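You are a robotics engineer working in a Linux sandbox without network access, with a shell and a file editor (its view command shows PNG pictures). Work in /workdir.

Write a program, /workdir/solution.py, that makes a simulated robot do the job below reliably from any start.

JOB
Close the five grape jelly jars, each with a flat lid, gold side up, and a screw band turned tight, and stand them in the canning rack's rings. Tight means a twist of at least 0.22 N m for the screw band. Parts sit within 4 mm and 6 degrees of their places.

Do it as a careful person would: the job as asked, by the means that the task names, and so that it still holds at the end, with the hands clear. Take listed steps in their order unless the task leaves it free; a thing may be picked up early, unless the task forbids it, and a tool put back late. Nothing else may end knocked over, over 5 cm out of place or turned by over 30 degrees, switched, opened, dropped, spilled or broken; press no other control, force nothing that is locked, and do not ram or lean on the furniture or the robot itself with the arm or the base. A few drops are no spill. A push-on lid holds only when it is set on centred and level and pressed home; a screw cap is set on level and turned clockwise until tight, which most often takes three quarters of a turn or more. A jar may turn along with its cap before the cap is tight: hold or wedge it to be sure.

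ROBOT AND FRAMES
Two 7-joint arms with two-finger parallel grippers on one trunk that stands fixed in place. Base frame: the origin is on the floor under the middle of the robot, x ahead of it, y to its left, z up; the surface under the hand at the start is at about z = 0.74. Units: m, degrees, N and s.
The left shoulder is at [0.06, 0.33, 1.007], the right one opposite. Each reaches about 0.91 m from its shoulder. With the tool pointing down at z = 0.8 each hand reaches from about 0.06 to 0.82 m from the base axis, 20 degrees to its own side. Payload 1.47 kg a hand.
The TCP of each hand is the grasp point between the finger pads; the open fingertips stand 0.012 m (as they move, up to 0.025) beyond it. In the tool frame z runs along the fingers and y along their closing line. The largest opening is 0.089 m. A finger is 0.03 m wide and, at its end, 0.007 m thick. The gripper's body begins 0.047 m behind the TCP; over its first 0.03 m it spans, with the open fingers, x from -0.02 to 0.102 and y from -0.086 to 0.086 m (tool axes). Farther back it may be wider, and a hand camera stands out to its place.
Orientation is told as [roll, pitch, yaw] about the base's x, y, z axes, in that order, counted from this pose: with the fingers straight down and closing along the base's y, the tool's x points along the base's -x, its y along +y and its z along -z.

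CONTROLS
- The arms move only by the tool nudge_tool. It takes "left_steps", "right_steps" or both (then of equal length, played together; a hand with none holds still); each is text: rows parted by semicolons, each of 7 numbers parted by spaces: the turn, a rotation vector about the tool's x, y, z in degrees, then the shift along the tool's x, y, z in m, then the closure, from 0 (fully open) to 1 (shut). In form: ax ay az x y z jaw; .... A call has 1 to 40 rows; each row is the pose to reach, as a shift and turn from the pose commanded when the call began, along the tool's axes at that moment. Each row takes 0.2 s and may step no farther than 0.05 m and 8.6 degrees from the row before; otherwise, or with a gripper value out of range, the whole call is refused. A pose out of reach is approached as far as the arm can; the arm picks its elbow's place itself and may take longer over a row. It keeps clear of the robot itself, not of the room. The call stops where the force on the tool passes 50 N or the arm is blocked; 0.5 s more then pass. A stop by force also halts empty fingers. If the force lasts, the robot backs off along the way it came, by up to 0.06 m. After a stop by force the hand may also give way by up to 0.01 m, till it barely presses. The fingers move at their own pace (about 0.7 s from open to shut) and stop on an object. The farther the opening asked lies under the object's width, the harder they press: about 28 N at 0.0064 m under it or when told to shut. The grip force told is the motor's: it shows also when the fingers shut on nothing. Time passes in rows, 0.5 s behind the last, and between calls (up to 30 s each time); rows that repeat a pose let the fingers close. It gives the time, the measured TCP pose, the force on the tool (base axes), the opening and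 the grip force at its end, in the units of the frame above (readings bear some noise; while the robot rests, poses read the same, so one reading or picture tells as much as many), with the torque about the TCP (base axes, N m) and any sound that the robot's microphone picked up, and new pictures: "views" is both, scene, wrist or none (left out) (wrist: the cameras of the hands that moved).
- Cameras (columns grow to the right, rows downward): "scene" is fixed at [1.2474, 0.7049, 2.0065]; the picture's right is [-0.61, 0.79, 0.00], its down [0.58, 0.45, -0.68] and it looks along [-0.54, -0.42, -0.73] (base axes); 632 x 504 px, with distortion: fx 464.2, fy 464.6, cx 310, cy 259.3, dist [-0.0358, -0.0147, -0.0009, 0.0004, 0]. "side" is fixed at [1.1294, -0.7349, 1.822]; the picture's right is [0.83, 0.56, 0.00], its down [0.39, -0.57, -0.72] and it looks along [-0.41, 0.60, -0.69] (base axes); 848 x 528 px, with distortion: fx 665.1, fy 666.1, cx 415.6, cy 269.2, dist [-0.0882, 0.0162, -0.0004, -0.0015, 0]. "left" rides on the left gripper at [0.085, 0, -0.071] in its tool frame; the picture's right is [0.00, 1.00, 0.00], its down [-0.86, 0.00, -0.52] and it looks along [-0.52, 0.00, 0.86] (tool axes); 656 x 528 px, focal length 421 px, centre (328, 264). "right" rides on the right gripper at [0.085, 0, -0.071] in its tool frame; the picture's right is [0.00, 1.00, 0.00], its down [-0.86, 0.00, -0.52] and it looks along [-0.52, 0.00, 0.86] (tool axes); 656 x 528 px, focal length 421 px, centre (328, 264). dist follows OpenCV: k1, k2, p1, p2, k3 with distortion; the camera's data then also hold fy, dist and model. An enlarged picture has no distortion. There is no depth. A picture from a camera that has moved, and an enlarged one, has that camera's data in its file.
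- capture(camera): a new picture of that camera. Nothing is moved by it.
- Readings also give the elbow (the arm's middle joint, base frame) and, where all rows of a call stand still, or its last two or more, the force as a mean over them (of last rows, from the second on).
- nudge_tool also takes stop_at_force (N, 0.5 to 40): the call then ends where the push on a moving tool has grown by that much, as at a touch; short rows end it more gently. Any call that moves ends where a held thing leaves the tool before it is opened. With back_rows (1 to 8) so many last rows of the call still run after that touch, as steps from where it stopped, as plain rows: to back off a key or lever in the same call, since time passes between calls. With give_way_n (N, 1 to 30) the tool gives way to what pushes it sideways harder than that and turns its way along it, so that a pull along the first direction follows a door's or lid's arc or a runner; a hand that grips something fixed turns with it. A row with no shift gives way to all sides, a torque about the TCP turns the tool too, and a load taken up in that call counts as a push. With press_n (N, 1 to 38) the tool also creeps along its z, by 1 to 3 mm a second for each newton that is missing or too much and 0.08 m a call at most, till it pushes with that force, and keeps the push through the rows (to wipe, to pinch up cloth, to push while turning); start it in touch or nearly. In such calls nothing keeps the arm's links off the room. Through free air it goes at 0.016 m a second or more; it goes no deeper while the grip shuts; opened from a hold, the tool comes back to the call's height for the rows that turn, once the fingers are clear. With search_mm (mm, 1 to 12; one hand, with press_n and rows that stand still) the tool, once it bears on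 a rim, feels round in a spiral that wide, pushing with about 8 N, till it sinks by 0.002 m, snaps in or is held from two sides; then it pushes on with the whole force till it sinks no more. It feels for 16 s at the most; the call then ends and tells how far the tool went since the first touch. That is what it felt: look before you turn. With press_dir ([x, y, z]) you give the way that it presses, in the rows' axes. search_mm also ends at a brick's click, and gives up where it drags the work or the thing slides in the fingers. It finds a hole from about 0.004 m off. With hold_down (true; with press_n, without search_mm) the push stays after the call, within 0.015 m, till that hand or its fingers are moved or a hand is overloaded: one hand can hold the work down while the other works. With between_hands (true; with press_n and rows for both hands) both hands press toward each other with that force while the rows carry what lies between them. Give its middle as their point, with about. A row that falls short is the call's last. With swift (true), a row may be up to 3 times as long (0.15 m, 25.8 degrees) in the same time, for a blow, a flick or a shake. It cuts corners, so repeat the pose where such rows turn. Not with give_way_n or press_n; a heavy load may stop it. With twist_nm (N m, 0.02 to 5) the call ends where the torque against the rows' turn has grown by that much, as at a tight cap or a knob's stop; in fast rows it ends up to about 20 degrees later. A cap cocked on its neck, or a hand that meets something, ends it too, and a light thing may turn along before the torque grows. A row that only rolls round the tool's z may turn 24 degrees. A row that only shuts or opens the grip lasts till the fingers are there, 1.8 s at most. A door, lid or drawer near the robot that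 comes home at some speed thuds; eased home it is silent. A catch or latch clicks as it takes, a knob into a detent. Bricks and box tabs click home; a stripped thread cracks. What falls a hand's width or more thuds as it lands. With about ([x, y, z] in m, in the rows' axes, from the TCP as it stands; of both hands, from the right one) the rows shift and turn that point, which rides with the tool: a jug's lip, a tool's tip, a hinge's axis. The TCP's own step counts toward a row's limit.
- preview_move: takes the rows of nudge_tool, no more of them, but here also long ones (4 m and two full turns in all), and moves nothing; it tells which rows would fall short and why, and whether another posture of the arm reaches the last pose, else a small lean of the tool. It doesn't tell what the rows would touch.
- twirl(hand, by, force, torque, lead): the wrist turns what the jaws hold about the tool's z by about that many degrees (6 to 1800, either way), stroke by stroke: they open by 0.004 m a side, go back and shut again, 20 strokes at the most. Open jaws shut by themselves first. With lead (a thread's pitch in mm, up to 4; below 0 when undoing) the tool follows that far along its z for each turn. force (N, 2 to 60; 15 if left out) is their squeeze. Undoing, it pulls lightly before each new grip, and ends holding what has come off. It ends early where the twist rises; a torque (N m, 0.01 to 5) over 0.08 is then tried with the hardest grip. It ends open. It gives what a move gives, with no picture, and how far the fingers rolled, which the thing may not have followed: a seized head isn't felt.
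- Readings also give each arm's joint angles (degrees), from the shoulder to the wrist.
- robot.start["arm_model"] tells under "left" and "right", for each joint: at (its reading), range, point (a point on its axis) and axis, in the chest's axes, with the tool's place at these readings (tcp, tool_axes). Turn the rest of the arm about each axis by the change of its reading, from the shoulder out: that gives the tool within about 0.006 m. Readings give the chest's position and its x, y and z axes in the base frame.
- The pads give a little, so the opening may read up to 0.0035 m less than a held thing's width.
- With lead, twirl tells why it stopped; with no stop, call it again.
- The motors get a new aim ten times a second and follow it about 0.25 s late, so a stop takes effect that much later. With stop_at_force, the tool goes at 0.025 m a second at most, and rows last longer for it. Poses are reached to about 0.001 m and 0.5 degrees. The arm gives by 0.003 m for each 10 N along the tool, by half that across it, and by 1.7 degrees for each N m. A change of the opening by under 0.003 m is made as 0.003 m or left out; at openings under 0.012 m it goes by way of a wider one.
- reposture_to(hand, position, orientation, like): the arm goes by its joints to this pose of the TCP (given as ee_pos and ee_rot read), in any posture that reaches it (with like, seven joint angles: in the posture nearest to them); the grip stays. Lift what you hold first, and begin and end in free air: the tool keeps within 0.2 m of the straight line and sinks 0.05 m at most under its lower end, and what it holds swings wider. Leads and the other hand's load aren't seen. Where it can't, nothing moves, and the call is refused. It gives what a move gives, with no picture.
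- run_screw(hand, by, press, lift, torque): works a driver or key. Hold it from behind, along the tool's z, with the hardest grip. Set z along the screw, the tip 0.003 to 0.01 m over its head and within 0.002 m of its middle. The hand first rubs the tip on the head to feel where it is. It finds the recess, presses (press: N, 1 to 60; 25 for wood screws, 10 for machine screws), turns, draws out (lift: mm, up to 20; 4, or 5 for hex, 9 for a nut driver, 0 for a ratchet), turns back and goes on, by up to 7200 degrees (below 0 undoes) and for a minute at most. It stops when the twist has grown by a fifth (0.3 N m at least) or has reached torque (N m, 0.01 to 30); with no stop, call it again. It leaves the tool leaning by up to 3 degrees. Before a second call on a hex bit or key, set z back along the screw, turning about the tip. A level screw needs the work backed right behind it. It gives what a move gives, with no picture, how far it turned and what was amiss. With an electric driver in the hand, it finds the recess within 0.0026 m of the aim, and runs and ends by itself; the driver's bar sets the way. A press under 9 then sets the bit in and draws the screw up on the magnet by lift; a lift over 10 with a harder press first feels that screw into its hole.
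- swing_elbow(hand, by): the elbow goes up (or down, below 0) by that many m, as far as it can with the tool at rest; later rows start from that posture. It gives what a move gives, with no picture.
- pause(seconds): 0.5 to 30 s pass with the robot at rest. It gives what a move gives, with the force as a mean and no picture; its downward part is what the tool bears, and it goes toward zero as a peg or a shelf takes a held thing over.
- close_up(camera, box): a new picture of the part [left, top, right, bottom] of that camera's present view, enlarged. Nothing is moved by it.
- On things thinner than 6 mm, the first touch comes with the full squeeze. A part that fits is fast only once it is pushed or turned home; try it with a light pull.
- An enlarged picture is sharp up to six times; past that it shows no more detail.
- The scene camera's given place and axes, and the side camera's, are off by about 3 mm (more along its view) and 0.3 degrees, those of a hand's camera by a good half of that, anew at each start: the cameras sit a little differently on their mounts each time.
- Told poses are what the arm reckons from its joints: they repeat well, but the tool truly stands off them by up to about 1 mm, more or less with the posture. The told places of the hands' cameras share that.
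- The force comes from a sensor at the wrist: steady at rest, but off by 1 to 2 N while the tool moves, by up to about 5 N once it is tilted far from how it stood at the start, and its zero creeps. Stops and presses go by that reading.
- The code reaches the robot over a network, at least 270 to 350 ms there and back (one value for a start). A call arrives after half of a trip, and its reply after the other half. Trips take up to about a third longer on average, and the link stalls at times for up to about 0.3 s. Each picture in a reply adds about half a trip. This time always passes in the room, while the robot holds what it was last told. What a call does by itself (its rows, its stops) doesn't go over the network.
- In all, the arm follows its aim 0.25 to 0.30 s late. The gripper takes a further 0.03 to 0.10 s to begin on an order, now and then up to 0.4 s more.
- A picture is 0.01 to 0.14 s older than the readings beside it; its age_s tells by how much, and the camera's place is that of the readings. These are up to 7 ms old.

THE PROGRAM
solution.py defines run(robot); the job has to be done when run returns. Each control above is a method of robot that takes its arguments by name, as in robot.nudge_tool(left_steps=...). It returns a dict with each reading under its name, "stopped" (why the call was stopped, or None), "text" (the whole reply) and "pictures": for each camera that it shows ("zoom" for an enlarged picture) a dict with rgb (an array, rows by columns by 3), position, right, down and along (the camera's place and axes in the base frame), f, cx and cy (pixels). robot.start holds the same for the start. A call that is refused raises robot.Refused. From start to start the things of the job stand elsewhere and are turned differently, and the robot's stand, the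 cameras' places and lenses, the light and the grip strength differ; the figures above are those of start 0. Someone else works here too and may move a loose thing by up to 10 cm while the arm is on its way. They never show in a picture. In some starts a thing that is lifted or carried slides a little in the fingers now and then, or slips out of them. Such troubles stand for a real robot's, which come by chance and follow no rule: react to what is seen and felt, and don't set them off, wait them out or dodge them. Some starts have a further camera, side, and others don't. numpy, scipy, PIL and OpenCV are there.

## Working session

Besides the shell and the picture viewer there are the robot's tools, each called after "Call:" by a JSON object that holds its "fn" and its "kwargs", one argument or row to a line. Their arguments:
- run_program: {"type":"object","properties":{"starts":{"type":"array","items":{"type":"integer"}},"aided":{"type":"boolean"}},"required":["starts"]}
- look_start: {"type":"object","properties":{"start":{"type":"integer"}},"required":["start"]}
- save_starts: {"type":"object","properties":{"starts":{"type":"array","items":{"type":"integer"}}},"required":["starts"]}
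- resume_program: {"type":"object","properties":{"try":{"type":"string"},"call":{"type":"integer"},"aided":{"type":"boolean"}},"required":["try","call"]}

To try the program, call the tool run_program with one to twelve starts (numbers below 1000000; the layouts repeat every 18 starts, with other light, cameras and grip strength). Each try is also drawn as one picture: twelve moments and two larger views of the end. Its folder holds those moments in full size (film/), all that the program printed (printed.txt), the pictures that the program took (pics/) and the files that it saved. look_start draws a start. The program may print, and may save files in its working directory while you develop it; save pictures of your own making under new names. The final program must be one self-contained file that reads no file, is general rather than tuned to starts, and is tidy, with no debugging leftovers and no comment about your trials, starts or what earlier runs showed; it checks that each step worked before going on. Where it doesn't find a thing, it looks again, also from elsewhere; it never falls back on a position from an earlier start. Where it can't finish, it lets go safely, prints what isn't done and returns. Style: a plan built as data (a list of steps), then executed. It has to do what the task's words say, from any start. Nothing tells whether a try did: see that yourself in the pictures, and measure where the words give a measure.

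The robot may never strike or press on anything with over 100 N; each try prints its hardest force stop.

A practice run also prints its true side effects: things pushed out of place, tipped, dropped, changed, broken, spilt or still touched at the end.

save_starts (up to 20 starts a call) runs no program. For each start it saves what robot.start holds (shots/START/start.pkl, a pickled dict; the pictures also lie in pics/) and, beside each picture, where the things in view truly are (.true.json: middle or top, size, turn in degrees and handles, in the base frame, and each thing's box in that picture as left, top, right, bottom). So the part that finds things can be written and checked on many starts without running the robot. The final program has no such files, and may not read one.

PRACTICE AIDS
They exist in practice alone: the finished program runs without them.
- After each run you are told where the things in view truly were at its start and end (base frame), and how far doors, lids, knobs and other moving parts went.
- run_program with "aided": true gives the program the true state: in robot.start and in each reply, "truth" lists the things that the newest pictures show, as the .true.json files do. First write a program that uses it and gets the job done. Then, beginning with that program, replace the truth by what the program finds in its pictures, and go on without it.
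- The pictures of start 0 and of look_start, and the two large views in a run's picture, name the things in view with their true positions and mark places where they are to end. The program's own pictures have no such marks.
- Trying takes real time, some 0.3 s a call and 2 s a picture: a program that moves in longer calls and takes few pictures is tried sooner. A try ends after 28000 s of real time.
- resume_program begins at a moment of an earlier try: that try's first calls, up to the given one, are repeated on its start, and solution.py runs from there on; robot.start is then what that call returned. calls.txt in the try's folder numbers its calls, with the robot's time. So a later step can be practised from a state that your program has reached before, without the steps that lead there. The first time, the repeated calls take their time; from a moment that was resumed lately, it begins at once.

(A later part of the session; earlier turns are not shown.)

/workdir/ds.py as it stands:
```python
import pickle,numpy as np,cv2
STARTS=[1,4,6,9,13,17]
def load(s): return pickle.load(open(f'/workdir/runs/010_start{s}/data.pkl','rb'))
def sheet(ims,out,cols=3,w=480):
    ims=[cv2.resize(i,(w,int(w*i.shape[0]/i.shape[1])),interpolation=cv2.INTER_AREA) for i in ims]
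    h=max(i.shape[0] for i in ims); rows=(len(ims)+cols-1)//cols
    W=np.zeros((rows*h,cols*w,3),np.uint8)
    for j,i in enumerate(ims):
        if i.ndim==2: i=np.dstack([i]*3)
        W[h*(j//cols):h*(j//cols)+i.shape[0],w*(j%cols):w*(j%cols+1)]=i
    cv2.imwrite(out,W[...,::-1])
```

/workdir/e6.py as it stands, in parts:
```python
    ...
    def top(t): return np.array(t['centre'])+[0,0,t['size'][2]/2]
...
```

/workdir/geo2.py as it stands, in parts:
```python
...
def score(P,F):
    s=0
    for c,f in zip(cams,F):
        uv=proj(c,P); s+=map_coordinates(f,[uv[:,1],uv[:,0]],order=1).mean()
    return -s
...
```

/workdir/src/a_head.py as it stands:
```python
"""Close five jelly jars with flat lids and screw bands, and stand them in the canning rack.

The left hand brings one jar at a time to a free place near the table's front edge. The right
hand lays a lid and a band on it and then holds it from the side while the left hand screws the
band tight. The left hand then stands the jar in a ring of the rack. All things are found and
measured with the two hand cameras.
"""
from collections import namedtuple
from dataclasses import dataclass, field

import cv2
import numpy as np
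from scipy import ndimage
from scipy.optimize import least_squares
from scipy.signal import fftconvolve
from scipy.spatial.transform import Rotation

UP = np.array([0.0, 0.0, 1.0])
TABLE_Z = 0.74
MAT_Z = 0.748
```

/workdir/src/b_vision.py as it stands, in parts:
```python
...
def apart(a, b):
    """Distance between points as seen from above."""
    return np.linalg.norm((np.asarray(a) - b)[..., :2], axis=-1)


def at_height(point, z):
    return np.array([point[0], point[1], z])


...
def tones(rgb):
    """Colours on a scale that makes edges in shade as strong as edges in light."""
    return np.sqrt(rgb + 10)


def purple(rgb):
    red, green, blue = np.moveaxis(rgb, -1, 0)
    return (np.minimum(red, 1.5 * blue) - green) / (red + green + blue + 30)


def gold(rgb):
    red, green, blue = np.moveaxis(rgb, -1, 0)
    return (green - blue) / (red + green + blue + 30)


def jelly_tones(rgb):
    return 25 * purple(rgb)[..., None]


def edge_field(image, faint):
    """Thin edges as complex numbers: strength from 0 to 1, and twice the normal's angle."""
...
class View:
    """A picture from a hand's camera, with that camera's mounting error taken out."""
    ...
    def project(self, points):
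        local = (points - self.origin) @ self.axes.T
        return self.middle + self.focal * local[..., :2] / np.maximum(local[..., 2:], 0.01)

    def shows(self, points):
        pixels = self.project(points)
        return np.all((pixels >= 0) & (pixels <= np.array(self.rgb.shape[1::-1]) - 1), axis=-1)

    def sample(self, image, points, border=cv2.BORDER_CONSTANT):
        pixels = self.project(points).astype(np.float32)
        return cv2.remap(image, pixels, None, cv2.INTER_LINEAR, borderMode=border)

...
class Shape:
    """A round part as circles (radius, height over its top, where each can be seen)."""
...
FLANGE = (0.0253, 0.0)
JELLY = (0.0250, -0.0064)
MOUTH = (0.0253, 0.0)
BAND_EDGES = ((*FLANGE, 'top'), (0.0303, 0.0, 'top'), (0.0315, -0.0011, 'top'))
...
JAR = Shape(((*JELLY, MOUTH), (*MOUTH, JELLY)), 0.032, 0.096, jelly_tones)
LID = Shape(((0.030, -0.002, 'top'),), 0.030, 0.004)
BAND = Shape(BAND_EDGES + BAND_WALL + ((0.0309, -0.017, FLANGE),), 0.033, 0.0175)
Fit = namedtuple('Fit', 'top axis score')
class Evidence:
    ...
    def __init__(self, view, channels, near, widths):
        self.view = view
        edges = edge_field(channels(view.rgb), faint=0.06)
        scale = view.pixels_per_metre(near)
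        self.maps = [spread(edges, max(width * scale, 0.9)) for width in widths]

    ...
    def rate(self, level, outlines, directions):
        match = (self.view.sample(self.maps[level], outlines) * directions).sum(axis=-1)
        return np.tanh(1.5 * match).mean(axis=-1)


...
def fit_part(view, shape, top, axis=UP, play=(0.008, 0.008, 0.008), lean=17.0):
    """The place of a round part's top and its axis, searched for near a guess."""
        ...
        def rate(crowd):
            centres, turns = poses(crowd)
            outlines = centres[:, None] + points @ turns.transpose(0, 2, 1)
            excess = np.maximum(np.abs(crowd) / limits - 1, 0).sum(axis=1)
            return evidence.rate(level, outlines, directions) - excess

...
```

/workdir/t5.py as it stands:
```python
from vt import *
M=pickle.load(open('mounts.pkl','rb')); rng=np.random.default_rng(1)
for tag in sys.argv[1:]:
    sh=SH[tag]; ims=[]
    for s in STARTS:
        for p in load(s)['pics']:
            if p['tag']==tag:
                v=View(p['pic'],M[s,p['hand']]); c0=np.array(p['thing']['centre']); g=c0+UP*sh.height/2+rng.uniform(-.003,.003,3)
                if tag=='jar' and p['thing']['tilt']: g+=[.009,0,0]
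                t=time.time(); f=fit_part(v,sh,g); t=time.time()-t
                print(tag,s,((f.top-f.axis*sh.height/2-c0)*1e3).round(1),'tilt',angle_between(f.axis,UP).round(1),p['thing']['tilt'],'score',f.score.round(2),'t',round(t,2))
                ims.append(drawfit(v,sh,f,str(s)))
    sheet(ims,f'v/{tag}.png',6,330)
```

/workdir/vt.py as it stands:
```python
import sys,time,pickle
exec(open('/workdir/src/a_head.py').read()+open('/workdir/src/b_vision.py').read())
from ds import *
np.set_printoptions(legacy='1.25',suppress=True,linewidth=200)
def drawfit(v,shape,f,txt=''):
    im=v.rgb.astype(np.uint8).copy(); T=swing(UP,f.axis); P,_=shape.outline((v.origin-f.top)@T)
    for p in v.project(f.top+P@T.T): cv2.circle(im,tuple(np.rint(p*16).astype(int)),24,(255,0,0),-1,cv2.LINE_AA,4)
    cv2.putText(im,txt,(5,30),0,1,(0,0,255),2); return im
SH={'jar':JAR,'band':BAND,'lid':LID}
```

View /workdir/v/a.png

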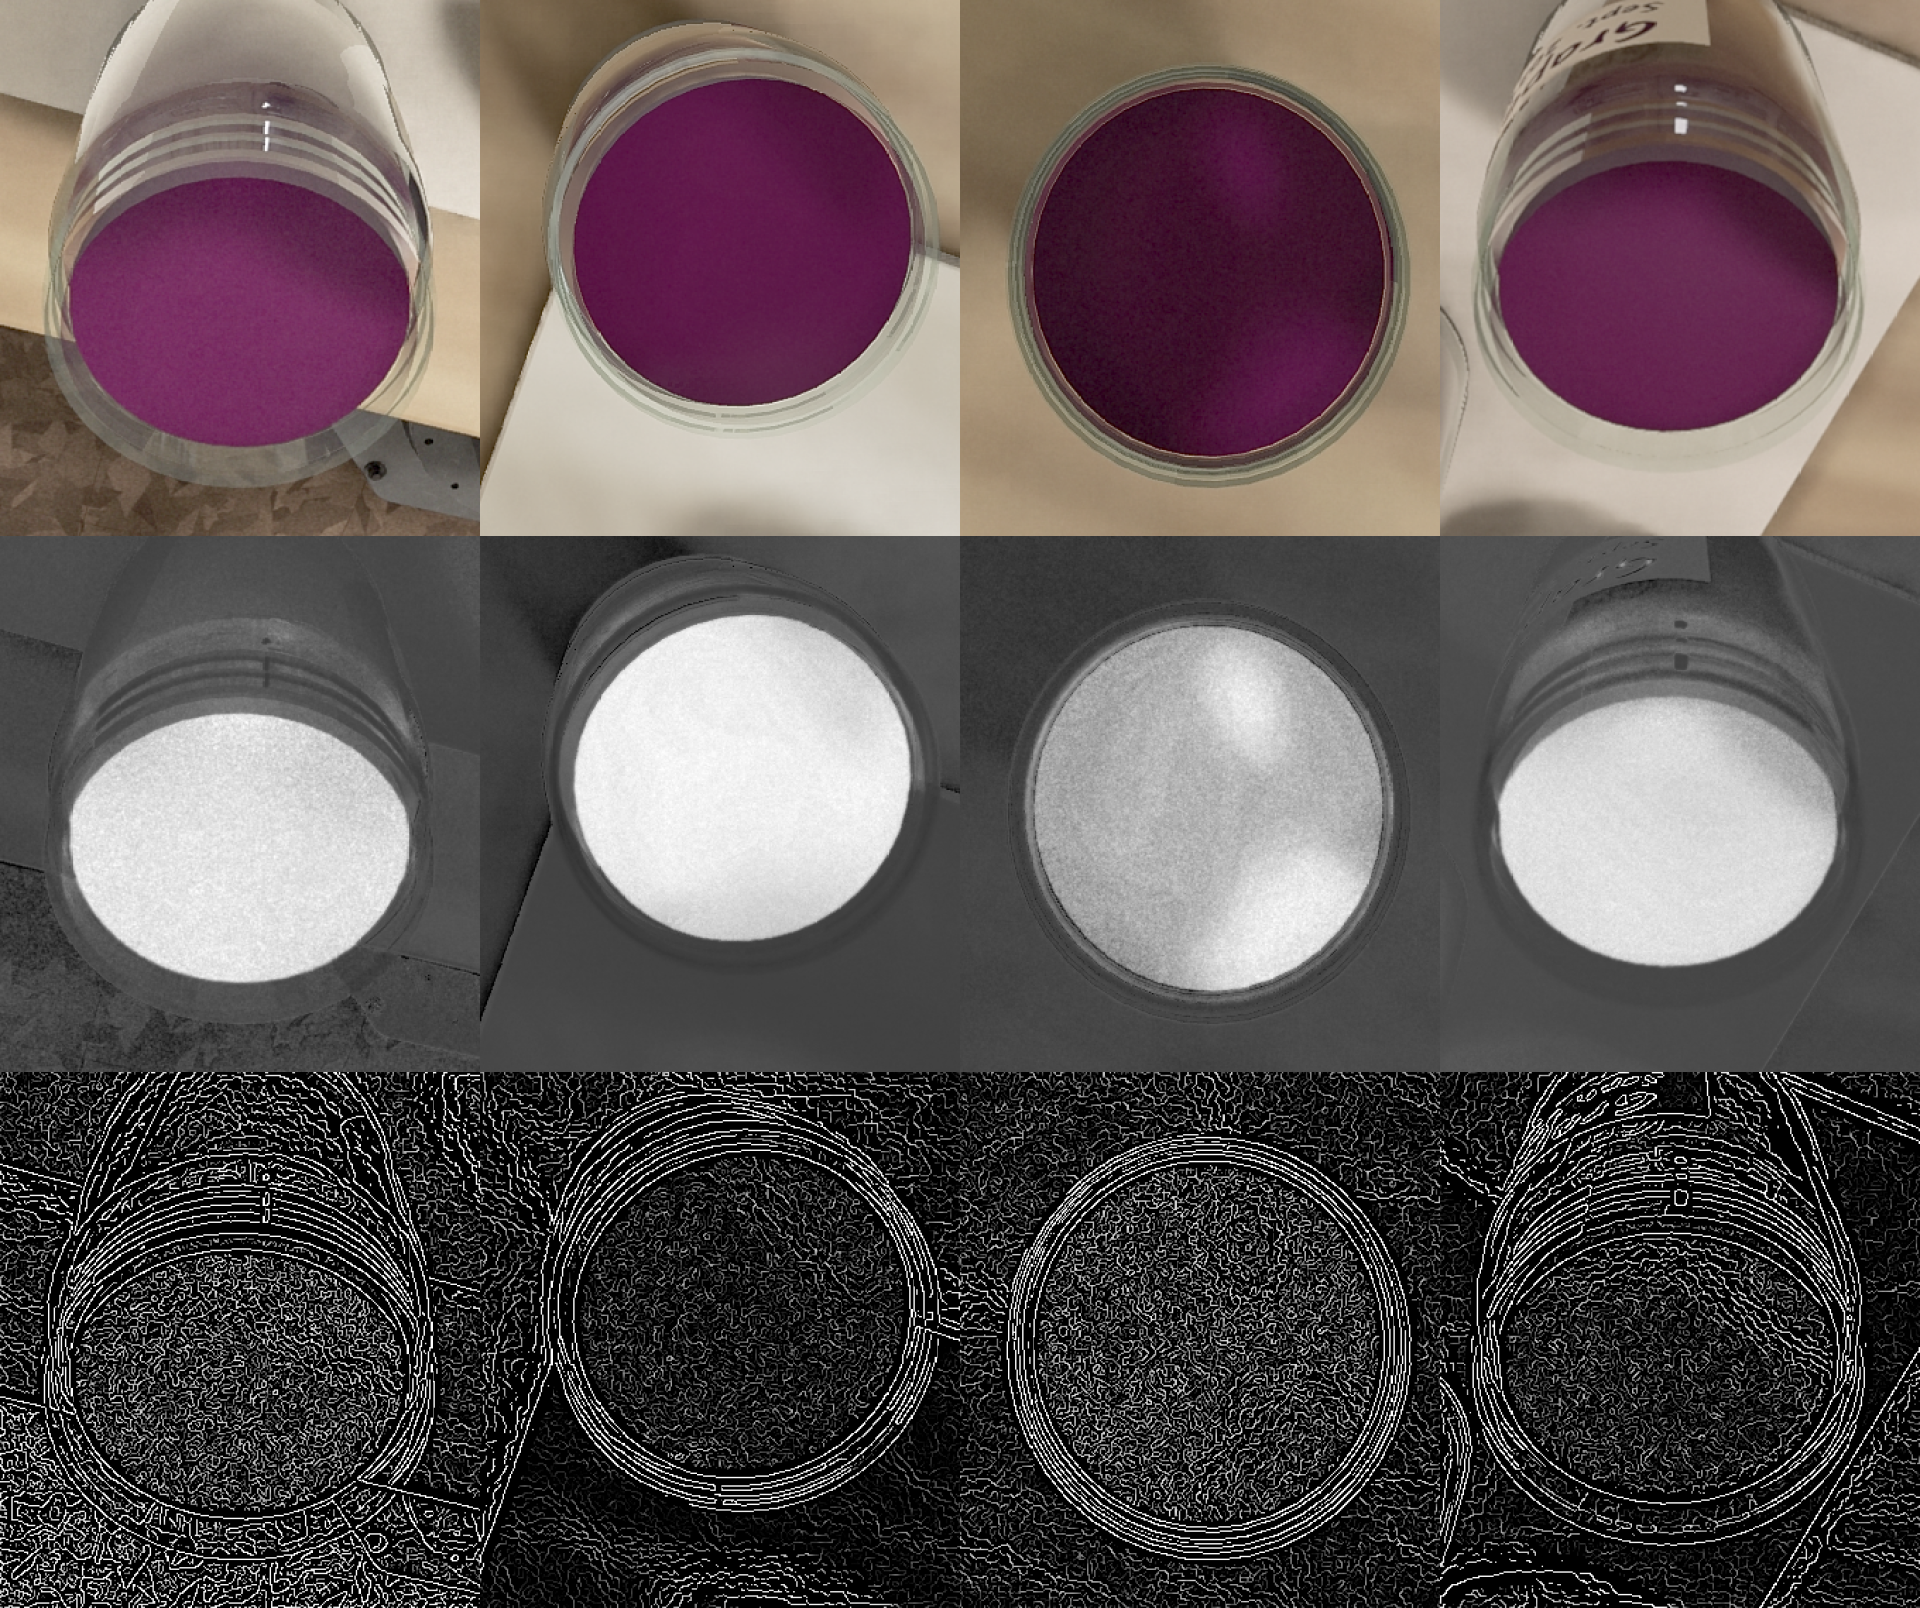

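```bash
cd /workdir && sed -i 's/return 25 \* purple/return 1.5 * purple/; s/faint=0.06/faint=0.09/' src/b_vision.py && cat > t7.py <<'E'
from vt import *
import vt
from scipy.optimize import minimize
def recal(P,shape=BAND,verbose=True):
    F=[]
    for p in P:
        v=View(p['pic'],np.zeros(6)); f=fit_part(v,shape,np.array(p['thing']['centre'])+UP*.008); F.append((v,f))
    def res(x):
        out=[]
        for v,f in F:
            loc=(f.top-v.origin)@v.told_axes.T
            w=v.origin+x[:3]@v.told_axes+loc*x[9]@Rotation.from_rotvec(x[3:6]).as_matrix()@v.told_axes
            out.append((w-x[6:9])@v.told_axes.T/[.0003,.0003,.0006])
        return np.r_[np.ravel(out),x[:3]/[.002,.002,.003],x[3:6]/.003,(x[9]-1)/SC]
    r=least_squares(res,np.r_[np.zeros(6),F[0][1].top,1],x_scale=1e-3); x=r.x
    if verbose: print('mount',(x[:3]*1e3).round(1),np.degrees(x[3:6]).round(2),'err',((x[6:9]-P[0]['thing']['centre'])*1e3).round(1),'scale',x[9].round(4),'res',(r.fun[:18].reshape(6,3)*[.3,.3,.6]).std(0).round(2),[f.score.round(2) for v,f in F])
    return x[:6]
if __name__=='__main__':
  for SC in(1,1e-5):
    M={(s,h):recal([p for p in load(s)['pics'] if p['tag']=='cal' and p['hand']==h]) for s in STARTS for h in('right','left')}
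  pickle.dump(M,open('mounts.pkl','wb'))
E
python3 t7.py; python3 t5.py jar lid
```

```text
mount [-0.3 -0.2  2.1] [ 0.02 -0.   -0.  ] err [ 0.6 -0.6  7.4] scale 1.0024 res [0.13 0.14 0.15] [0.83, 0.85, 0.84, 0.85, 0.84, 0.83]
mount [ 0.4 -1.  -0.9] [-0.03  0.07  0.05] err [-0.9 -0.1  7.8] scale 0.9994 res [0.1  0.14 0.14] [0.83, 0.78, 0.87, 0.83, 0.85, 0.84]
mount [-1.6 -0.2  0.9] [-0.08 -0.04 -0.04] err [0.3 0.4 7.5] scale 1.0042 res [0.1  0.12 0.18] [0.85, 0.83, 0.83, 0.85, 0.83, 0.82]
mount [0.9 0.  0.9] [ 0.06 -0.02  0.  ] err [-0.   0.2  4.9] scale 1.0027 res [0.16 0.14 0.17] [0.82, 0.8, 0.84, 0.83, 0.86, 0.84]
mount [ 1.9 -1.1  1. ] [-0.05 -0.04 -0.  ] err [0.6 0.5 7.4] scale 1.0036 res [0.17 0.11 0.17] [0.86, 0.86, 0.84, 0.85, 0.8, 0.81]
mount [ 0.2  0.2 -3.4] [-0.06 -0.02 -0.01] err [-0.4 -0.3  7. ] scale 0.9998 res [0.24 0.12 0.22] [0.82, 0.81, 0.85, 0.85, 0.85, 0.85]
mount [0.3 1.6 0.4] [0.02 0.07 0.05] err [-0.   1.8  8.3] scale 1.0045 res [0.12 0.06 0.08] [0.82, 0.81, 0.77, 0.86, 0.8, 0.83]
mount [-0.3  1.2  0.7] [ 0.09  0.01 -0.  ] err [0.4 0.7 7.5] scale 1.0014 res [0.19 0.12 0.15] [0.84, 0.86, 0.87, 0.87, 0.84, 0.83]
mount [-0.5  0.5  0.6] [-0.01  0.03  0.01] err [-0.1  0.3  7.3] scale 1.0073 res [0.17 0.09 0.22] [0.79, 0.83, 0.84, 0.83, 0.79, 0.8]
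mount [ 1.   0.4 -1.5] [ 0.06 -0.02  0.  ] err [-0.2  1.1  7.7] scale 0.9992 res [0.08 0.11 0.15] [0.81, 0.82, 0.84, 0.83, 0.83, 0.78]
mount [-0.1  1.5  3.1] [ 0.   -0.02 -0.01] err [-0.6  2.5  6.5] scale 1.0025 res [0.13 0.09 0.2 ] [0.82, 0.82, 0.82, 0.85, 0.81, 0.81]
mount [-2.2  1.3 -2.3] [0.03 0.08 0.02] err [-0.   1.6  7.2] scale 1.0009 res [0.13 0.14 0.16] [0.83, 0.83, 0.84, 0.85, 0.8, 0.81]
mount [-0.3 -0.1  2.5] [-0.01 -0.   -0.  ] err [ 0.6 -0.6  7.4] scale 1.0 res [0.13 0.14 0.16] [0.83, 0.85, 0.84, 0.85, 0.84, 0.83]
mount [ 0.4 -1.  -1. ] [-0.02  0.07  0.05] err [-0.9 -0.1  7.8] scale 1.0 res [0.1  0.14 0.14] [0.83, 0.78, 0.87, 0.83, 0.85, 0.84]
mount [-1.6 -0.1  1.6] [-0.12 -0.04 -0.04] err [0.3 0.4 7.5] scale 1.0 res [0.1  0.15 0.13] [0.85, 0.83, 0.83, 0.85, 0.83, 0.82]
mount [0.9 0.1 1.4] [ 0.03 -0.02  0.  ] err [-0.   0.2  4.9] scale 1.0 res [0.16 0.13 0.23] [0.82, 0.8, 0.84, 0.83, 0.86, 0.84]
mount [ 1.8 -1.   1.6] [-0.09 -0.04 -0.  ] err [0.6 0.5 7.5] scale 1.0 res [0.17 0.13 0.17] [0.86, 0.86, 0.84, 0.85, 0.8, 0.81]
mount [ 0.2  0.2 -3.5] [-0.06 -0.02 -0.01] err [-0.4 -0.3  7. ] scale 1.0 res [0.24 0.12 0.22] [0.82, 0.81, 0.85, 0.85, 0.85, 0.85]
mount [0.3 1.7 1.2] [-0.03  0.07  0.05] err [-0.1  1.8  8.3] scale 1.0 res [0.13 0.1  0.16] [0.82, 0.81, 0.77, 0.86, 0.8, 0.83]
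mount [-0.3  1.3  0.9] [ 0.08  0.01 -0.  ] err [0.4 0.7 7.5] scale 1.0 res [0.19 0.11 0.18] [0.84, 0.86, 0.87, 0.87, 0.84, 0.83]
mount [-0.5  0.7  1.8] [-0.08  0.03  0.02] err [-0.1  0.3  7.3] scale 1.0 res [0.17 0.15 0.31] [0.79, 0.83, 0.84, 0.83, 0.79, 0.8]
mount [ 1.   0.4 -1.6] [ 0.07 -0.02  0.  ] err [-0.2  1.1  7.7] scale 1.0 res [0.08 0.11 0.13] [0.81, 0.82, 0.84, 0.83, 0.83, 0.78]
mount [-0.1  1.6  3.6] [-0.02 -0.02 -0.01] err [-0.6  2.5  6.5] scale 1.0 res [0.13 0.1  0.16] [0.82, 0.82, 0.82, 0.85, 0.81, 0.81]
mount [-2.2  1.3 -2.1] [0.02 0.08 0.02] err [-0.   1.6  7.2] scale 1.0 res [0.13 0.14 0.17] [0.83, 0.83, 0.84, 0.85, 0.8, 0.81]
jar 1 [1.3 0.4 2.5] tilt 0.2 0 score 0.65 t 0.11
jar 1 [ 1.6 -0.3  2.3] tilt 0.6 0 score 0.66 t 0.1
jar 1 [ 1.8 -0.2  2.8] tilt 0.5 0 score 0.67 t 0.1
jar 1 [ 2.3 -0.   2.8] tilt 0.9 0 score 0.64 t 0.1
jar 1 [ 1.9 -0.8  2.5] tilt 0.6 0 score 0.67 t 0.1
jar 4 [ 1.6  0.7 -0.2] tilt 0.4 0 score 0.64 t 0.1
jar 4 [ 1.9  0.3 -0.3] tilt 0.3 0 score 0.62 t 0.1
jar 4 [2.1 0.4 0.1] tilt 0.6 0 score 0.62 t 0.1
jar 4 [ 3.5 -1.1  0.2] tilt 9.7 13 score 0.63 t 0.1
jar 4 [ 1.9  0.8 -0.4] tilt 0.4 0 score 0.6 t 0.1
jar 6 [1.3 0.2 1.8] tilt 0.2 0 score 0.67 t 0.1
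jar 6 [ 2.1 -0.3  1.9] tilt 0.5 0 score 0.71 t 0.1
jar 6 [ 2.4 -0.   2.1] tilt 0.4 0 score 0.71 t 0.1
jar 6 [ 1.3 -0.5  2.1] tilt 14.4 15 score 0.67 t 0.1
jar 6 [ 2.8 -0.2  2. ] tilt 0.6 0 score 0.65 t 0.1
jar 9 [3.2 1.3 2.7] tilt 1.0 0 score 0.62 t 0.1
jar 9 [3.  0.9 2.2] tilt 0.2 0 score 0.59 t 0.1
jar 9 [3.5 0.1 2.4] tilt 0.8 0 score 0.63 t 0.1
jar 9 [ 4.8 -3.2  3.6] tilt 7.0 0 score 0.46 t 0.1
jar 9 [2.5 0.2 3.1] tilt 0.7 0 score 0.63 t 0.1
jar 13 [1.4 2.  1.6] tilt 0.7 0 score 0.56 t 0.1
jar 13 [2.2 1.4 1.6] tilt 0.6 0 score 0.54 t 0.1
jar 13 [1.4 0.5 1.8] tilt 0.7 0 score 0.54 t 0.1
jar 13 [2.2 1.4 2.3] tilt 0.8 0 score 0.54 t 0.11
jar 13 [1.8 1.2 1.5] tilt 0.6 0 score 0.52 t 0.1
jar 17 [2.  0.7 2.1] tilt 0.4 0 score 0.62 t 0.11
jar 17 [ 1.9 -0.2  1.5] tilt 0.5 0 score 0.65 t 0.11
jar 17 [2.4 0.1 2.2] tilt 0.7 0 score 0.64 t 0.11
jar 17 [1.9 0.4 1.5] tilt 11.7 12 score 0.61 t 0.1
jar 17 [ 2.1 -0.   1.7] tilt 0.4 0 score 0.65 t 0.1
lid 1 [-0.2 -1.4 -0.9] tilt 0.2 0 score 0.89 t 0.11
lid 1 [-0.6 -1.2 -1.3] tilt 0.6 0 score 0.88 t 0.11
lid 1 [-0.2 -1.3 -1.1] tilt 0.2 0 score 0.88 t 0.11
lid 4 [-0.9 -0.3 -1.2] tilt 0.9 0 score 0.85 t 0.12
lid 4 [-1.3 -0.  -1.1] tilt 0.5 0 score 0.86 t 0.13
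lid 4 [-0.9 -0.1 -1.6] tilt 0.6 0 score 0.85 t 0.13
lid 6 [-0.3  0.3 -1.7] tilt 0.4 0 score 0.83 t 0.13
lid 6 [-2.3  1.2 -3.9] tilt 2.7 0 score 0.74 t 0.13
lid 6 [-2.3  0.1 -5.8] tilt 4.2 0 score 0.74 t 0.12
lid 9 [-0.5 -0.5 -0.1] tilt 0.3 0 score 0.88 t 0.13
lid 9 [-0.7 -0.3 -0.3] tilt 0.3 0 score 0.86 t 0.13
lid 9 [ 1.6  0.2 -0.9] tilt 18.4 0 score 0.86 t 0.13
lid 13 [-0.8 -1.1 -1.3] tilt 0.2 0 score 0.87 t 0.13
lid 13 [-0.9 -0.9 -1.7] tilt 0.8 0 score 0.87 t 0.13
lid 13 [-0.7 -0.9 -1.8] tilt 0.7 0 score 0.85 t 0.13
lid 17 [-1.5  1.  -2. ] tilt 0.6 0 score 0.87 t 0.13
lid 17 [-1.   1.1 -2. ] tilt 0.4 0 score 0.87 t 0.13
lid 17 [-1.3  1.  -2.4] tilt 0.5 0 score 0.86 t 0.12
```

```bash
cd /workdir && python3 - <<'E'
s=open('src/b_vision.py').read()
s=s.replace("JELLY = (0.0250, -0.0064)\nMOUTH = (0.0253, 0.0)","JELLY = (0.0255, -0.0065)\nMOUTH = (0.0258, 0.0)")
s=s.replace("return 1.5 * purple(rgb)[..., None]","return 3 * purple(rgb)[..., None]\n\n\ndef lid_tones(rgb):\n    return np.dstack([0.1 * tones(rgb), 4 * gold(rgb)])")
s=s.replace("LID = Shape(((0.030, -0.002, 'top'),), 0.030, 0.004)","LID = Shape(((0.0302, -0.002, 'top'),), 0.030, 0.004, lid_tones)")
s=s.replace("            return evidence.rate(level, outlines, directions) - excess","            leaning = np.linalg.norm(crowd[:, 3:], axis=1)\n            return evidence.rate(level, outlines, directions) - excess - 0.08 * leaning")
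open('src/b_vision.py','w').write(s)
E
python3 t5.py jar lid | cut -c1-70 | paste - -
```

```text
jar 1 [-0.3 -0.1 -0.1] tilt 0.2 0 score 0.82 t 0.11	jar 1 [-0.2 -0.4 -0.4] tilt 0.6 0 score 0.82 t 0.1
jar 1 [ 0.1 -0.5  0.2] tilt 0.5 0 score 0.83 t 0.1	jar 1 [ 0.7 -0.5  0.2] tilt 0.8 0 score 0.81 t 0.1
jar 1 [ 0.2 -0.7 -0.1] tilt 0.6 0 score 0.83 t 0.1	jar 4 [ 0.   0.2 -2.8] tilt 0.4 0 score 0.81 t 0.09
jar 4 [ 0.2  0.4 -2.9] tilt 0.3 0 score 0.8 t 0.1	jar 4 [ 0.5  0.2 -2.5] tilt 0.6 0 score 0.79 t 0.1
jar 4 [ 3.2 -1.9 -2.9] tilt 9.2 13 score 0.8 t 0.1	jar 4 [ 0.4  0.7 -3.1] tilt 0.4 0 score 0.79 t 0.09
jar 6 [-0.2 -0.4 -0.8] tilt 0.2 0 score 0.82 t 0.09	jar 6 [ 0.4 -0.5 -0.8] tilt 0.4 0 score 0.84 t 0.09
jar 6 [ 0.7 -0.5 -0.5] tilt 0.4 0 score 0.84 t 0.09	jar 6 [ 0.1 -1.2 -0.7] tilt 14.1 15 score 0.8 t 0.1
jar 6 [ 1.1 -0.4 -0.7] tilt 0.6 0 score 0.82 t 0.1	jar 9 [1.8 0.5 0.1] tilt 1.0 0 score 0.81 t 0.1
jar 9 [ 1.4  0.5 -0.3] tilt 0.3 0 score 0.79 t 0.1	jar 9 [ 1.9 -0.4 -0.2] tilt 0.8 0 score 0.8 t 0.1
jar 9 [ 0.1 -0.7 -1. ] tilt 1.1 0 score 0.72 t 0.1	jar 9 [ 1.1 -0.2  0.3] tilt 0.7 0 score 0.82 t 0.1
jar 13 [-0.   1.2 -1.1] tilt 0.7 0 score 0.79 t 0.09	jar 13 [ 0.6  1.  -1. ] tilt 0.6 0 score 0.76 t 0.09
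jar 13 [-0.2  0.  -0.9] tilt 0.7 0 score 0.77 t 0.09	jar 13 [ 0.9  1.  -0.5] tilt 0.8 0 score 0.76 t 0.1
jar 13 [ 0.2  0.9 -1.2] tilt 0.6 0 score 0.74 t 0.09	jar 17 [ 0.4  0.2 -0.5] tilt 0.4 0 score 0.81 t 0.09
jar 17 [ 0.3 -0.3 -1.1] tilt 0.5 0 score 0.82 t 0.09	jar 17 [ 0.8 -0.2 -0.4] tilt 0.7 0 score 0.81 t 0.1
jar 17 [ 0.8 -0.2 -1. ] tilt 11.4 12 score 0.78 t 0.09	jar 17 [ 0.4 -0.2 -1. ] tilt 0.4 0 score 0.81 t 0.09
lid 1 [-0.7 -1.6 -1.9] tilt 0.2 0 score 0.77 t 0.11	lid 1 [-1.  -1.1 -2.1] tilt 0.5 0 score 0.77 t 0.11
lid 1 [-0.8 -1.4 -2.2] tilt 0.4 0 score 0.76 t 0.11	lid 4 [-1.4 -0.2 -2.5] tilt 1.2 0 score 0.72 t 0.12
lid 4 [-2.5  0.2 -3. ] tilt 1.4 0 score 0.74 t 0.12	lid 4 [-1.2 -0.2 -2.7] tilt 0.4 0 score 0.76 t 0.11
lid 6 [-2.2  0.2 -5.2] tilt 2.9 0 score 0.64 t 0.11	lid 6 [-2.1  1.  -4.2] tilt 2.4 0 score 0.67 t 0.12
lid 6 [-2.5  0.1 -5.5] tilt 2.8 0 score 0.65 t 0.11	lid 9 [-0.9 -0.7 -1.2] tilt 0.3 0 score 0.8 t 0.11
lid 9 [-1.2 -0.4 -1.2] tilt 0.4 0 score 0.8 t 0.12	lid 9 [-0.2 -0.4 -1.3] tilt 1.6 0 score 0.82 t 0.11
lid 13 [-1.3 -1.3 -2.4] tilt 0.7 0 score 0.77 t 0.11	lid 13 [-1.3 -1.  -2.4] tilt 0.6 0 score 0.78 t 0.11
lid 13 [-0.9 -0.8 -2.7] tilt 0.3 0 score 0.81 t 0.11	lid 17 [-1.9  1.  -3. ] tilt 0.7 0 score 0.78 t 0.11
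lid 17 [-1.5  1.1 -3. ] tilt 0.6 0 score 0.75 t 0.12	lid 17 [-1.9  0.9 -3.6] tilt 0.9 0 score 0.76 t 0.11
```

View /workdir/v/lid.png

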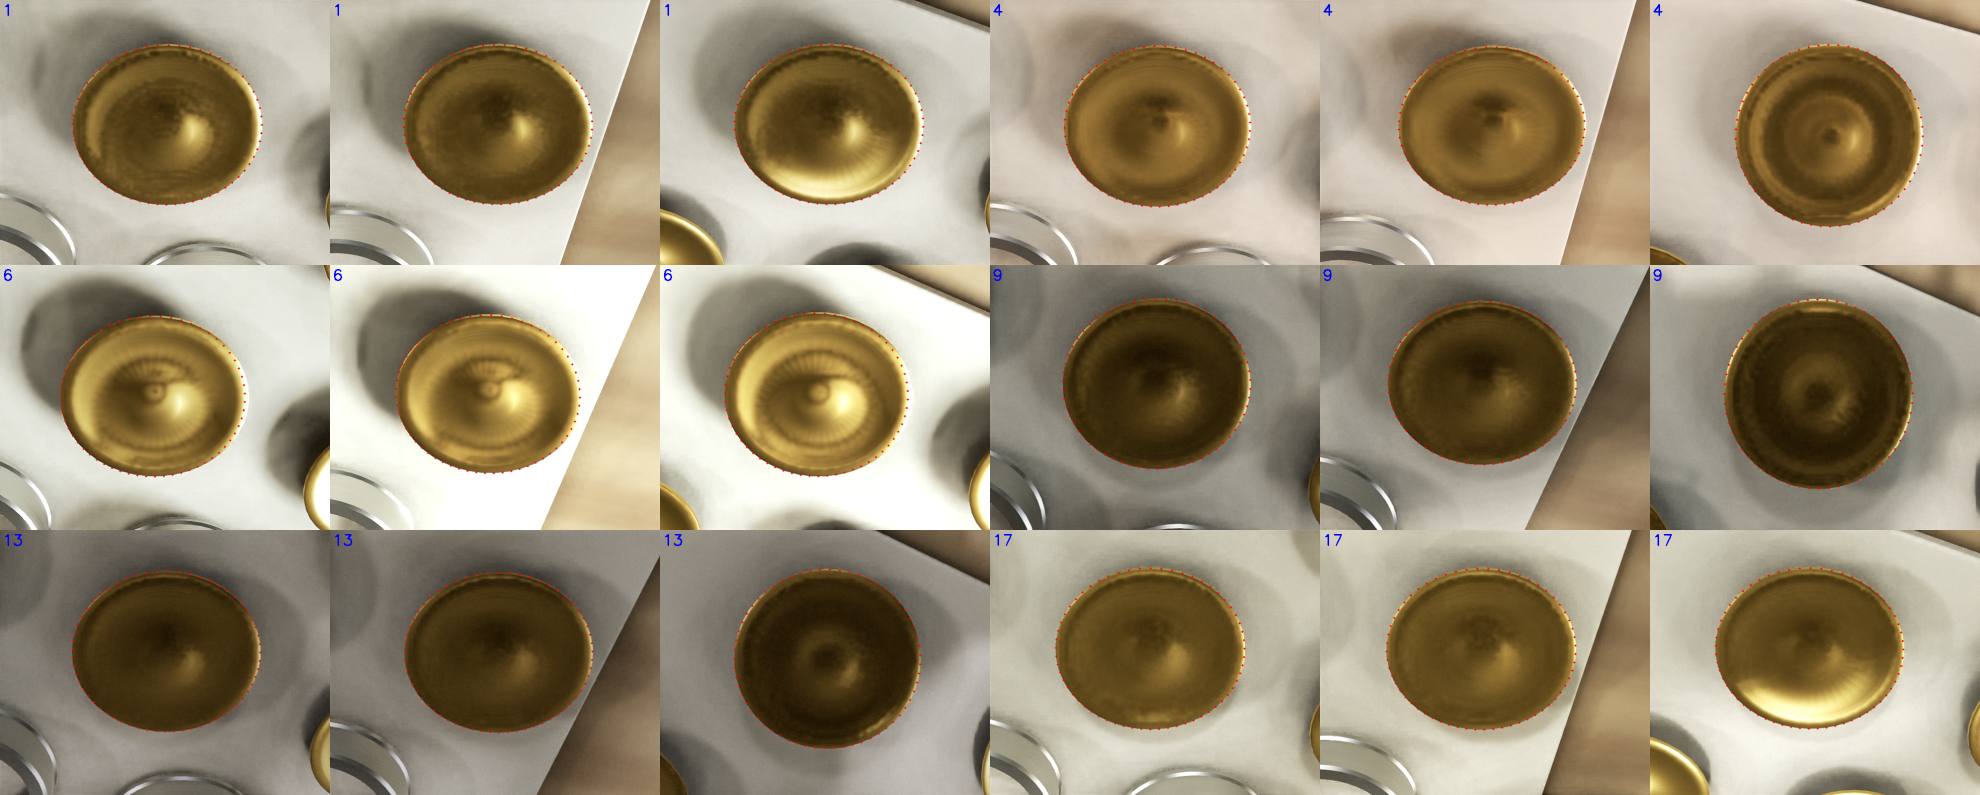

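```bash
cd /workdir && sed -i "s/LID = Shape(((0.0302,/LID = Shape(((0.0298,/" src/b_vision.py && cat > src/c_find.py <<'E'


class Plan:
    """A view redrawn as seen from straight above on a level plane, in cells of a millimetre."""
    CELL = 0.001

    def __init__(self, view, z, x_range=(0.3, 1.0), y_range=(-0.55, 0.8)):
        x, y = np.meshgrid(np.arange(*x_range, self.CELL), np.arange(*y_range, self.CELL))
        points = np.dstack([x, y, np.full_like(x, z)])
        shown = view.shows(points)
        box = np.ix_(shown.any(axis=1), shown.any(axis=0))
        self.points, self.shown = points[box], shown[box]
        self.rgb = view.sample(view.rgb, self.points, cv2.BORDER_REPLICATE)

    def offsets(self, radius):
        reach = int(radius / self.CELL) + 3
        y, x = np.mgrid[-reach:reach + 1, -reach:reach + 1] * self.CELL
        return x + 1j * y

    def edges(self, channels):
        return edge_field(channels(self.rgb), faint=0.12) * self.shown

    def ring_match(self, edges, radius, slack=0.001):
        """For each cell, the share of a circle round it that runs along edges."""
        offsets = self.offsets(radius + 2 * slack)
        ring = np.exp(-0.5 * ((np.abs(offsets) - radius) / slack) ** 2)
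        kernel = ring * np.exp(-2j * np.angle(offsets)) * self.CELL / (2 * np.pi * radius)
        return fftconvolve(edges, kernel, mode='same').real

    def mean_within(self, values, inner, outer):
        distance = np.abs(self.offsets(outer))
        kernel = (distance >= inner) & (distance <= outer)
        return fftconvolve(values * self.shown, kernel / kernel.sum(), mode='same')

    def peaks(self, rating, least):
        tops = (rating == ndimage.maximum_filter(rating, 71)) & (rating > least)
        return [Fit(point, UP, score) for point, score in zip(self.points[tops], rating[tops])]


def spot_jars(view):
    """Open jars, by the purple disc of their jelly."""
    plan = Plan(view, MAT_Z + JAR.height + JELLY[1])
    jelly = (purple(plan.rgb) > 0.16).astype(float)
    rating = plan.mean_within(jelly, 0, 0.024) - 0.6 * plan.mean_within(jelly, 0.028, 0.034)
    return [fit._replace(top=fit.top - JELLY[1] * UP) for fit in plan.peaks(rating, 0.55)]


def spot_lids(view):
    """Lids, by their round outline and their gold."""
    plan = Plan(view, LID_REST_Z - LID.height / 2)
    golden = plan.mean_within(gold(plan.rgb), 0.015, 0.028)
    around = plan.mean_within(gold(plan.rgb), 0.032, 0.036)
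    rating = plan.ring_match(plan.edges(lid_tones), LID.radius) * (golden > around + 0.04)
    return [fit._replace(top=at_height(fit.top, LID_REST_Z)) for fit in plan.peaks(rating, 0.4)]


def spot_bands(view):
    """Bands, by the two edges of their grey flange."""
    plan = Plan(view, MAT_Z + BAND.height)
    edges = plan.edges(tones)
    rating = np.minimum(plan.ring_match(edges, FLANGE[0]), plan.ring_match(edges, 0.0312))
    grey = plan.mean_within(gold(plan.rgb), 0.026, 0.030) < 0.08
    return plan.peaks(rating * grey * (plan.mean_within(purple(plan.rgb), 0, 0.02) < 0.05), 0.4)
E
sed -i 's/^MAT_Z = 0.748/MAT_Z = 0.748\nLID_REST_Z = 0.76/' src/a_head.py
sed -i "s#open('/workdir/src/b_vision.py').read())#open('/workdir/src/b_vision.py').read()+open('/workdir/src/c_find.py').read())#" vt.py
cat > t8.py <<'E'
from vt import *
for s in STARTS:
    d=load(s)
    for k,p in enumerate(d['pics']):
        if p['tag'] in('survey','front'):
            v=View(p['pic'],np.zeros(6)); line=f'{s} {p["tag"]:6s} {k:2d}'
            for name,fn in(('jar',spot_jars),('lid',spot_lids),('band',spot_bands)):
                T=[np.array(t['centre'])+UP*t['size'][2]/2 for t in d['truth'] if name in t['name']]
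                t=time.time(); F=fn(v); t=time.time()-t
                line+=f' | {name} '
                for c in T:
                    m=[f for f in F if apart(f.top,c)<.02]
                    line+=(f'{m[0].score:.2f}/{apart(m[0].top,c)*1e3:.0f} ' if m else ('MISS ' if v.shows(c) else ''))
                line+=''.join(f'FALSE{f.top[:2].round(2)}{f.score:.2f} ' for f in F if min(apart(f.top,c) for c in T)>=.02)
            print(line)
print(t)
E
python3 t8.py
```

```text
1 survey  0 | jar  | lid 0.54/1 0.53/1 MISS 0.50/1 0.45/1  | band 0.49/2 0.65/1 0.81/1 0.66/1 0.80/2 FALSE[ 0.62 -0.24]0.46 
1 survey  1 | jar 0.87/2 0.98/1  | lid MISS MISS MISS 0.43/4 0.44/2  | band 0.85/1 0.82/1 MISS 0.87/1 0.72/1 FALSE[ 0.62 -0.23]0.48 FALSE[ 0.7  -0.19]0.42 FALSE[ 0.62 -0.14]0.57 FALSE[ 0.7  -0.09]0.48 FALSE[ 0.62 -0.05]0.64 
1 survey 15 | jar 1.00/1 0.83/4 1.00/2 1.00/2 1.00/2  | lid  | band 
1 survey 16 | jar 0.86/1 MISS 0.97/2 1.00/2  | lid MISS MISS MISS MISS MISS  | band MISS 0.44/4 0.45/3 0.64/3 0.69/4 FALSE[ 0.62 -0.23]0.42 FALSE[ 0.69 -0.18]0.45 FALSE[ 0.61 -0.14]0.43 FALSE[ 0.62 -0.05]0.53 
1 front  17 | jar 0.82/2 0.98/2  | lid 0.48/3 MISS 0.57/4  | band 0.49/4 0.46/2 0.78/3 FALSE[ 0.61 -0.05]0.43 
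4 survey  0 | jar  | lid 0.47/1 0.44/1 MISS 0.50/2 0.48/1  | band 0.64/1 0.64/2 0.84/1 0.66/2 0.68/1 
4 survey  1 | jar 0.99/4 MISS  | lid 0.44/2 0.41/2 0.42/2 0.45/3 0.49/3  | band 0.78/1 0.84/1 0.80/2 0.84/3 0.72/2 FALSE[ 0.72 -0.23]0.42 
4 survey 15 | jar 1.00/1 0.70/4 1.00/3 0.79/7 1.00/2  | lid  | band 
4 survey 16 | jar 1.00/1 0.98/1 0.99/1  | lid 0.43/2 MISS MISS 0.51/2 0.50/3  | band 0.84/3 0.79/4 0.48/4 0.80/4 0.70/4 FALSE[ 0.72 -0.22]0.41 FALSE[ 0.79 -0.18]0.52 FALSE[ 0.71 -0.13]0.45 FALSE[ 0.79 -0.09]0.48 FALSE[ 0.71 -0.04]0.53 
4 front  17 | jar 0.98/1  | lid 0.55/3 0.45/4  | band 0.78/3 0.46/3 0.67/4 FALSE[ 0.71 -0.13]0.42 
6 survey  0 | jar  | lid 0.59/5 0.55/4 0.51/3 0.58/3 0.54/4  | band MISS 0.76/4 0.73/4 0.73/3 0.77/4 
6 survey  1 | jar  | lid 0.48/4 0.41/4 0.41/3 0.46/4 0.44/5  | band 0.73/3 0.76/4 MISS 0.81/4 0.78/4 FALSE[ 0.61 -0.09]0.42 
6 survey 15 | jar 1.00/0 1.00/1 1.00/2 0.86/8 1.00/3  | lid  | band 
6 survey 16 | jar MISS 0.95/1 0.99/2  | lid 0.44/4 MISS MISS 0.42/4 MISS  | band 0.67/4 MISS 0.65/7 0.56/5 0.61/5 FALSE[ 0.61 -0.  ]0.44 
6 front  17 | jar  | lid 0.45/3 0.40/5 0.47/4 0.43/6  | band 0.47/2 0.73/5 0.70/3 0.53/4 
9 survey  0 | jar  | lid 0.53/4 0.53/3 0.52/3 0.52/2 0.55/3  | band 0.61/7 0.78/3 0.62/4 0.55/4 0.73/3 
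9 survey  1 | jar  | lid 0.49/3 0.45/4 0.48/4 0.57/4 0.57/4  | band 0.65/4 0.79/2 0.82/2 0.82/2 0.85/2 FALSE[ 0.72 -0.04]0.40 
9 survey 17 | jar 1.00/4 1.00/3 1.00/4 0.70/6 1.00/3  | lid  | band 0.65/5 
9 survey 18 | jar 0.98/5  | lid 0.56/5 0.56/5 0.58/6 0.62/6 0.63/6  | band 0.76/4 0.88/4 0.81/4 0.82/4 0.77/5 
9 front  19 | jar  | lid 0.67/5 0.69/6 0.48/6  | band 0.81/4 0.85/4 0.56/4 0.84/4 0.76/4 
13 survey  0 | jar  | lid 0.50/1 0.44/1 0.50/1 0.48/1 0.45/0  | band 0.60/5 0.70/0 0.66/2 0.59/1 0.62/0 FALSE[ 0.67 -0.05]0.41 
13 survey  1 | jar  | lid 0.41/1 MISS MISS 0.41/1 0.44/1  | band 0.60/3 0.84/1 0.43/4 0.86/1 0.84/0 FALSE[ 0.67 -0.13]0.55 FALSE[ 0.67 -0.04]0.55 FALSE[0.67 0.05]0.44 
13 survey 20 | jar 0.96/3 1.00/3 1.00/1 1.00/1 1.00/1  | lid  | band 0.62/8 
13 survey 21 | jar 0.99/3 1.00/1  | lid MISS MISS MISS MISS 0.47/3  | band 0.63/4 0.48/4 0.57/10 0.77/4 0.70/5 FALSE[0.67 0.05]0.47 
13 front  22 | jar  | lid 0.51/2 0.56/2 0.45/3 MISS MISS  | band 0.60/2 0.65/5 0.68/3 0.76/4 FALSE[ 0.67 -0.12]0.48 FALSE[ 0.74 -0.08]0.42 FALSE[0.74 0.01]0.41 
17 survey  0 | jar  | lid 0.61/2 0.64/2 MISS 0.57/2 0.52/2  | band MISS 0.72/1 0.59/3 0.64/1 0.86/2 FALSE[ 0.62 -0.23]0.62 FALSE[ 0.7  -0.19]0.43 
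17 survey  1 | jar 0.98/5  | lid MISS MISS MISS 0.42/6 0.47/6  | band 0.59/7 0.82/5 0.56/8 0.86/4 0.72/5 FALSE[ 0.62 -0.23]0.49 FALSE[ 0.62 -0.14]0.63 FALSE[ 0.71 -0.09]0.42 FALSE[ 0.62 -0.05]0.67 
17 survey 20 | jar 1.00/4 MISS 1.00/5 0.92/11 1.00/4  | lid  | band 
17 survey 21 | jar 0.93/5 MISS 0.95/5 0.99/5  | lid MISS MISS MISS 0.42/3 0.44/2  | band 0.74/5 MISS 0.53/2 0.70/4 FALSE[ 0.7  -0.19]0.42 FALSE[ 0.63 -0.14]0.49 FALSE[ 0.7  -0.09]0.44 FALSE[ 0.62 -0.05]0.54 
17 front  22 | jar 0.98/4  | lid 0.50/2 MISS 0.58/2  | band 0.47/4 MISS 0.67/2 FALSE[ 0.62 -0.05]0.43 
0.14124131202697754
```

```bash
cd /workdir && cat > t9.py <<'E'
from vt import *
import collections
R=collections.defaultdict(list)
for s in STARTS:
    d=load(s)
    for k,p in enumerate(d['pics']):
        if p['tag'] in('survey','front'):
            v=View(p['pic'],np.zeros(6)); pl=Plan(v,0.762); e=pl.edges(tones); g=gold(pl.rgb)
            F={'in':pl.mean_within(g,0,.022),'ann':pl.mean_within(g,.022,.029),'fl':pl.mean_within(g,.026,.03),'out':pl.mean_within(g,.032,.036)}
            G={'r30':pl.ring_match(e,.0298),'r25':pl.ring_match(e,.0253),'r31':pl.ring_match(e,.0312)}
            for t in d['truth']:
                n=t['name'].split()[-1]
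                if n in('lid','band') and v.shows(np.array(t['centre'])) and v.project(np.array(t['centre']))[1]<300 and 30<v.project(np.array(t['centre']))[0]<626:
                    m=apart(pl.points,t['centre'])<.008; key='r30' if n=='lid' else 'r25'
                    i=np.unravel_index(np.where(m,G[key],-9).argmax(),m.shape)
                    for kk,a in {**F,**G}.items(): R[n,kk].append(a[i])
                    R[n,'in-out'].append(F['in'][i]-F['out'][i])
for k in sorted(R): print(k,len(R[k]),np.percentile(R[k],[0,5,50,95,100]).round(2))
E
python3 t9.py
```

```text
('band', 'ann') 32 [0.   0.   0.02 0.04 0.05]
('band', 'fl') 32 [-0.01 -0.    0.01  0.03  0.03]
('band', 'in') 32 [0.02 0.02 0.04 0.06 0.08]
('band', 'in-out') 32 [0.   0.   0.01 0.02 0.02]
('band', 'out') 32 [0.01 0.01 0.03 0.05 0.07]
('band', 'r25') 32 [0.58 0.65 0.93 1.01 1.01]
('band', 'r30') 32 [0.43 0.45 0.62 0.8  0.82]
('band', 'r31') 32 [0.56 0.62 0.73 0.94 0.97]
('lid', 'ann') 101 [0.06 0.1  0.14 0.18 0.19]
('lid', 'fl') 101 [0.06 0.07 0.11 0.14 0.17]
('lid', 'in') 101 [0.1  0.1  0.16 0.19 0.19]
('lid', 'in-out') 101 [0.06 0.09 0.14 0.16 0.17]
('lid', 'out') 101 [0.01 0.01 0.02 0.04 0.04]
('lid', 'r25') 101 [0.21 0.27 0.52 0.69 0.77]
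('lid', 'r30') 101 [0.44 0.58 0.7  0.84 0.89]
('lid', 'r31') 101 [0.12 0.19 0.33 0.56 0.62]
```

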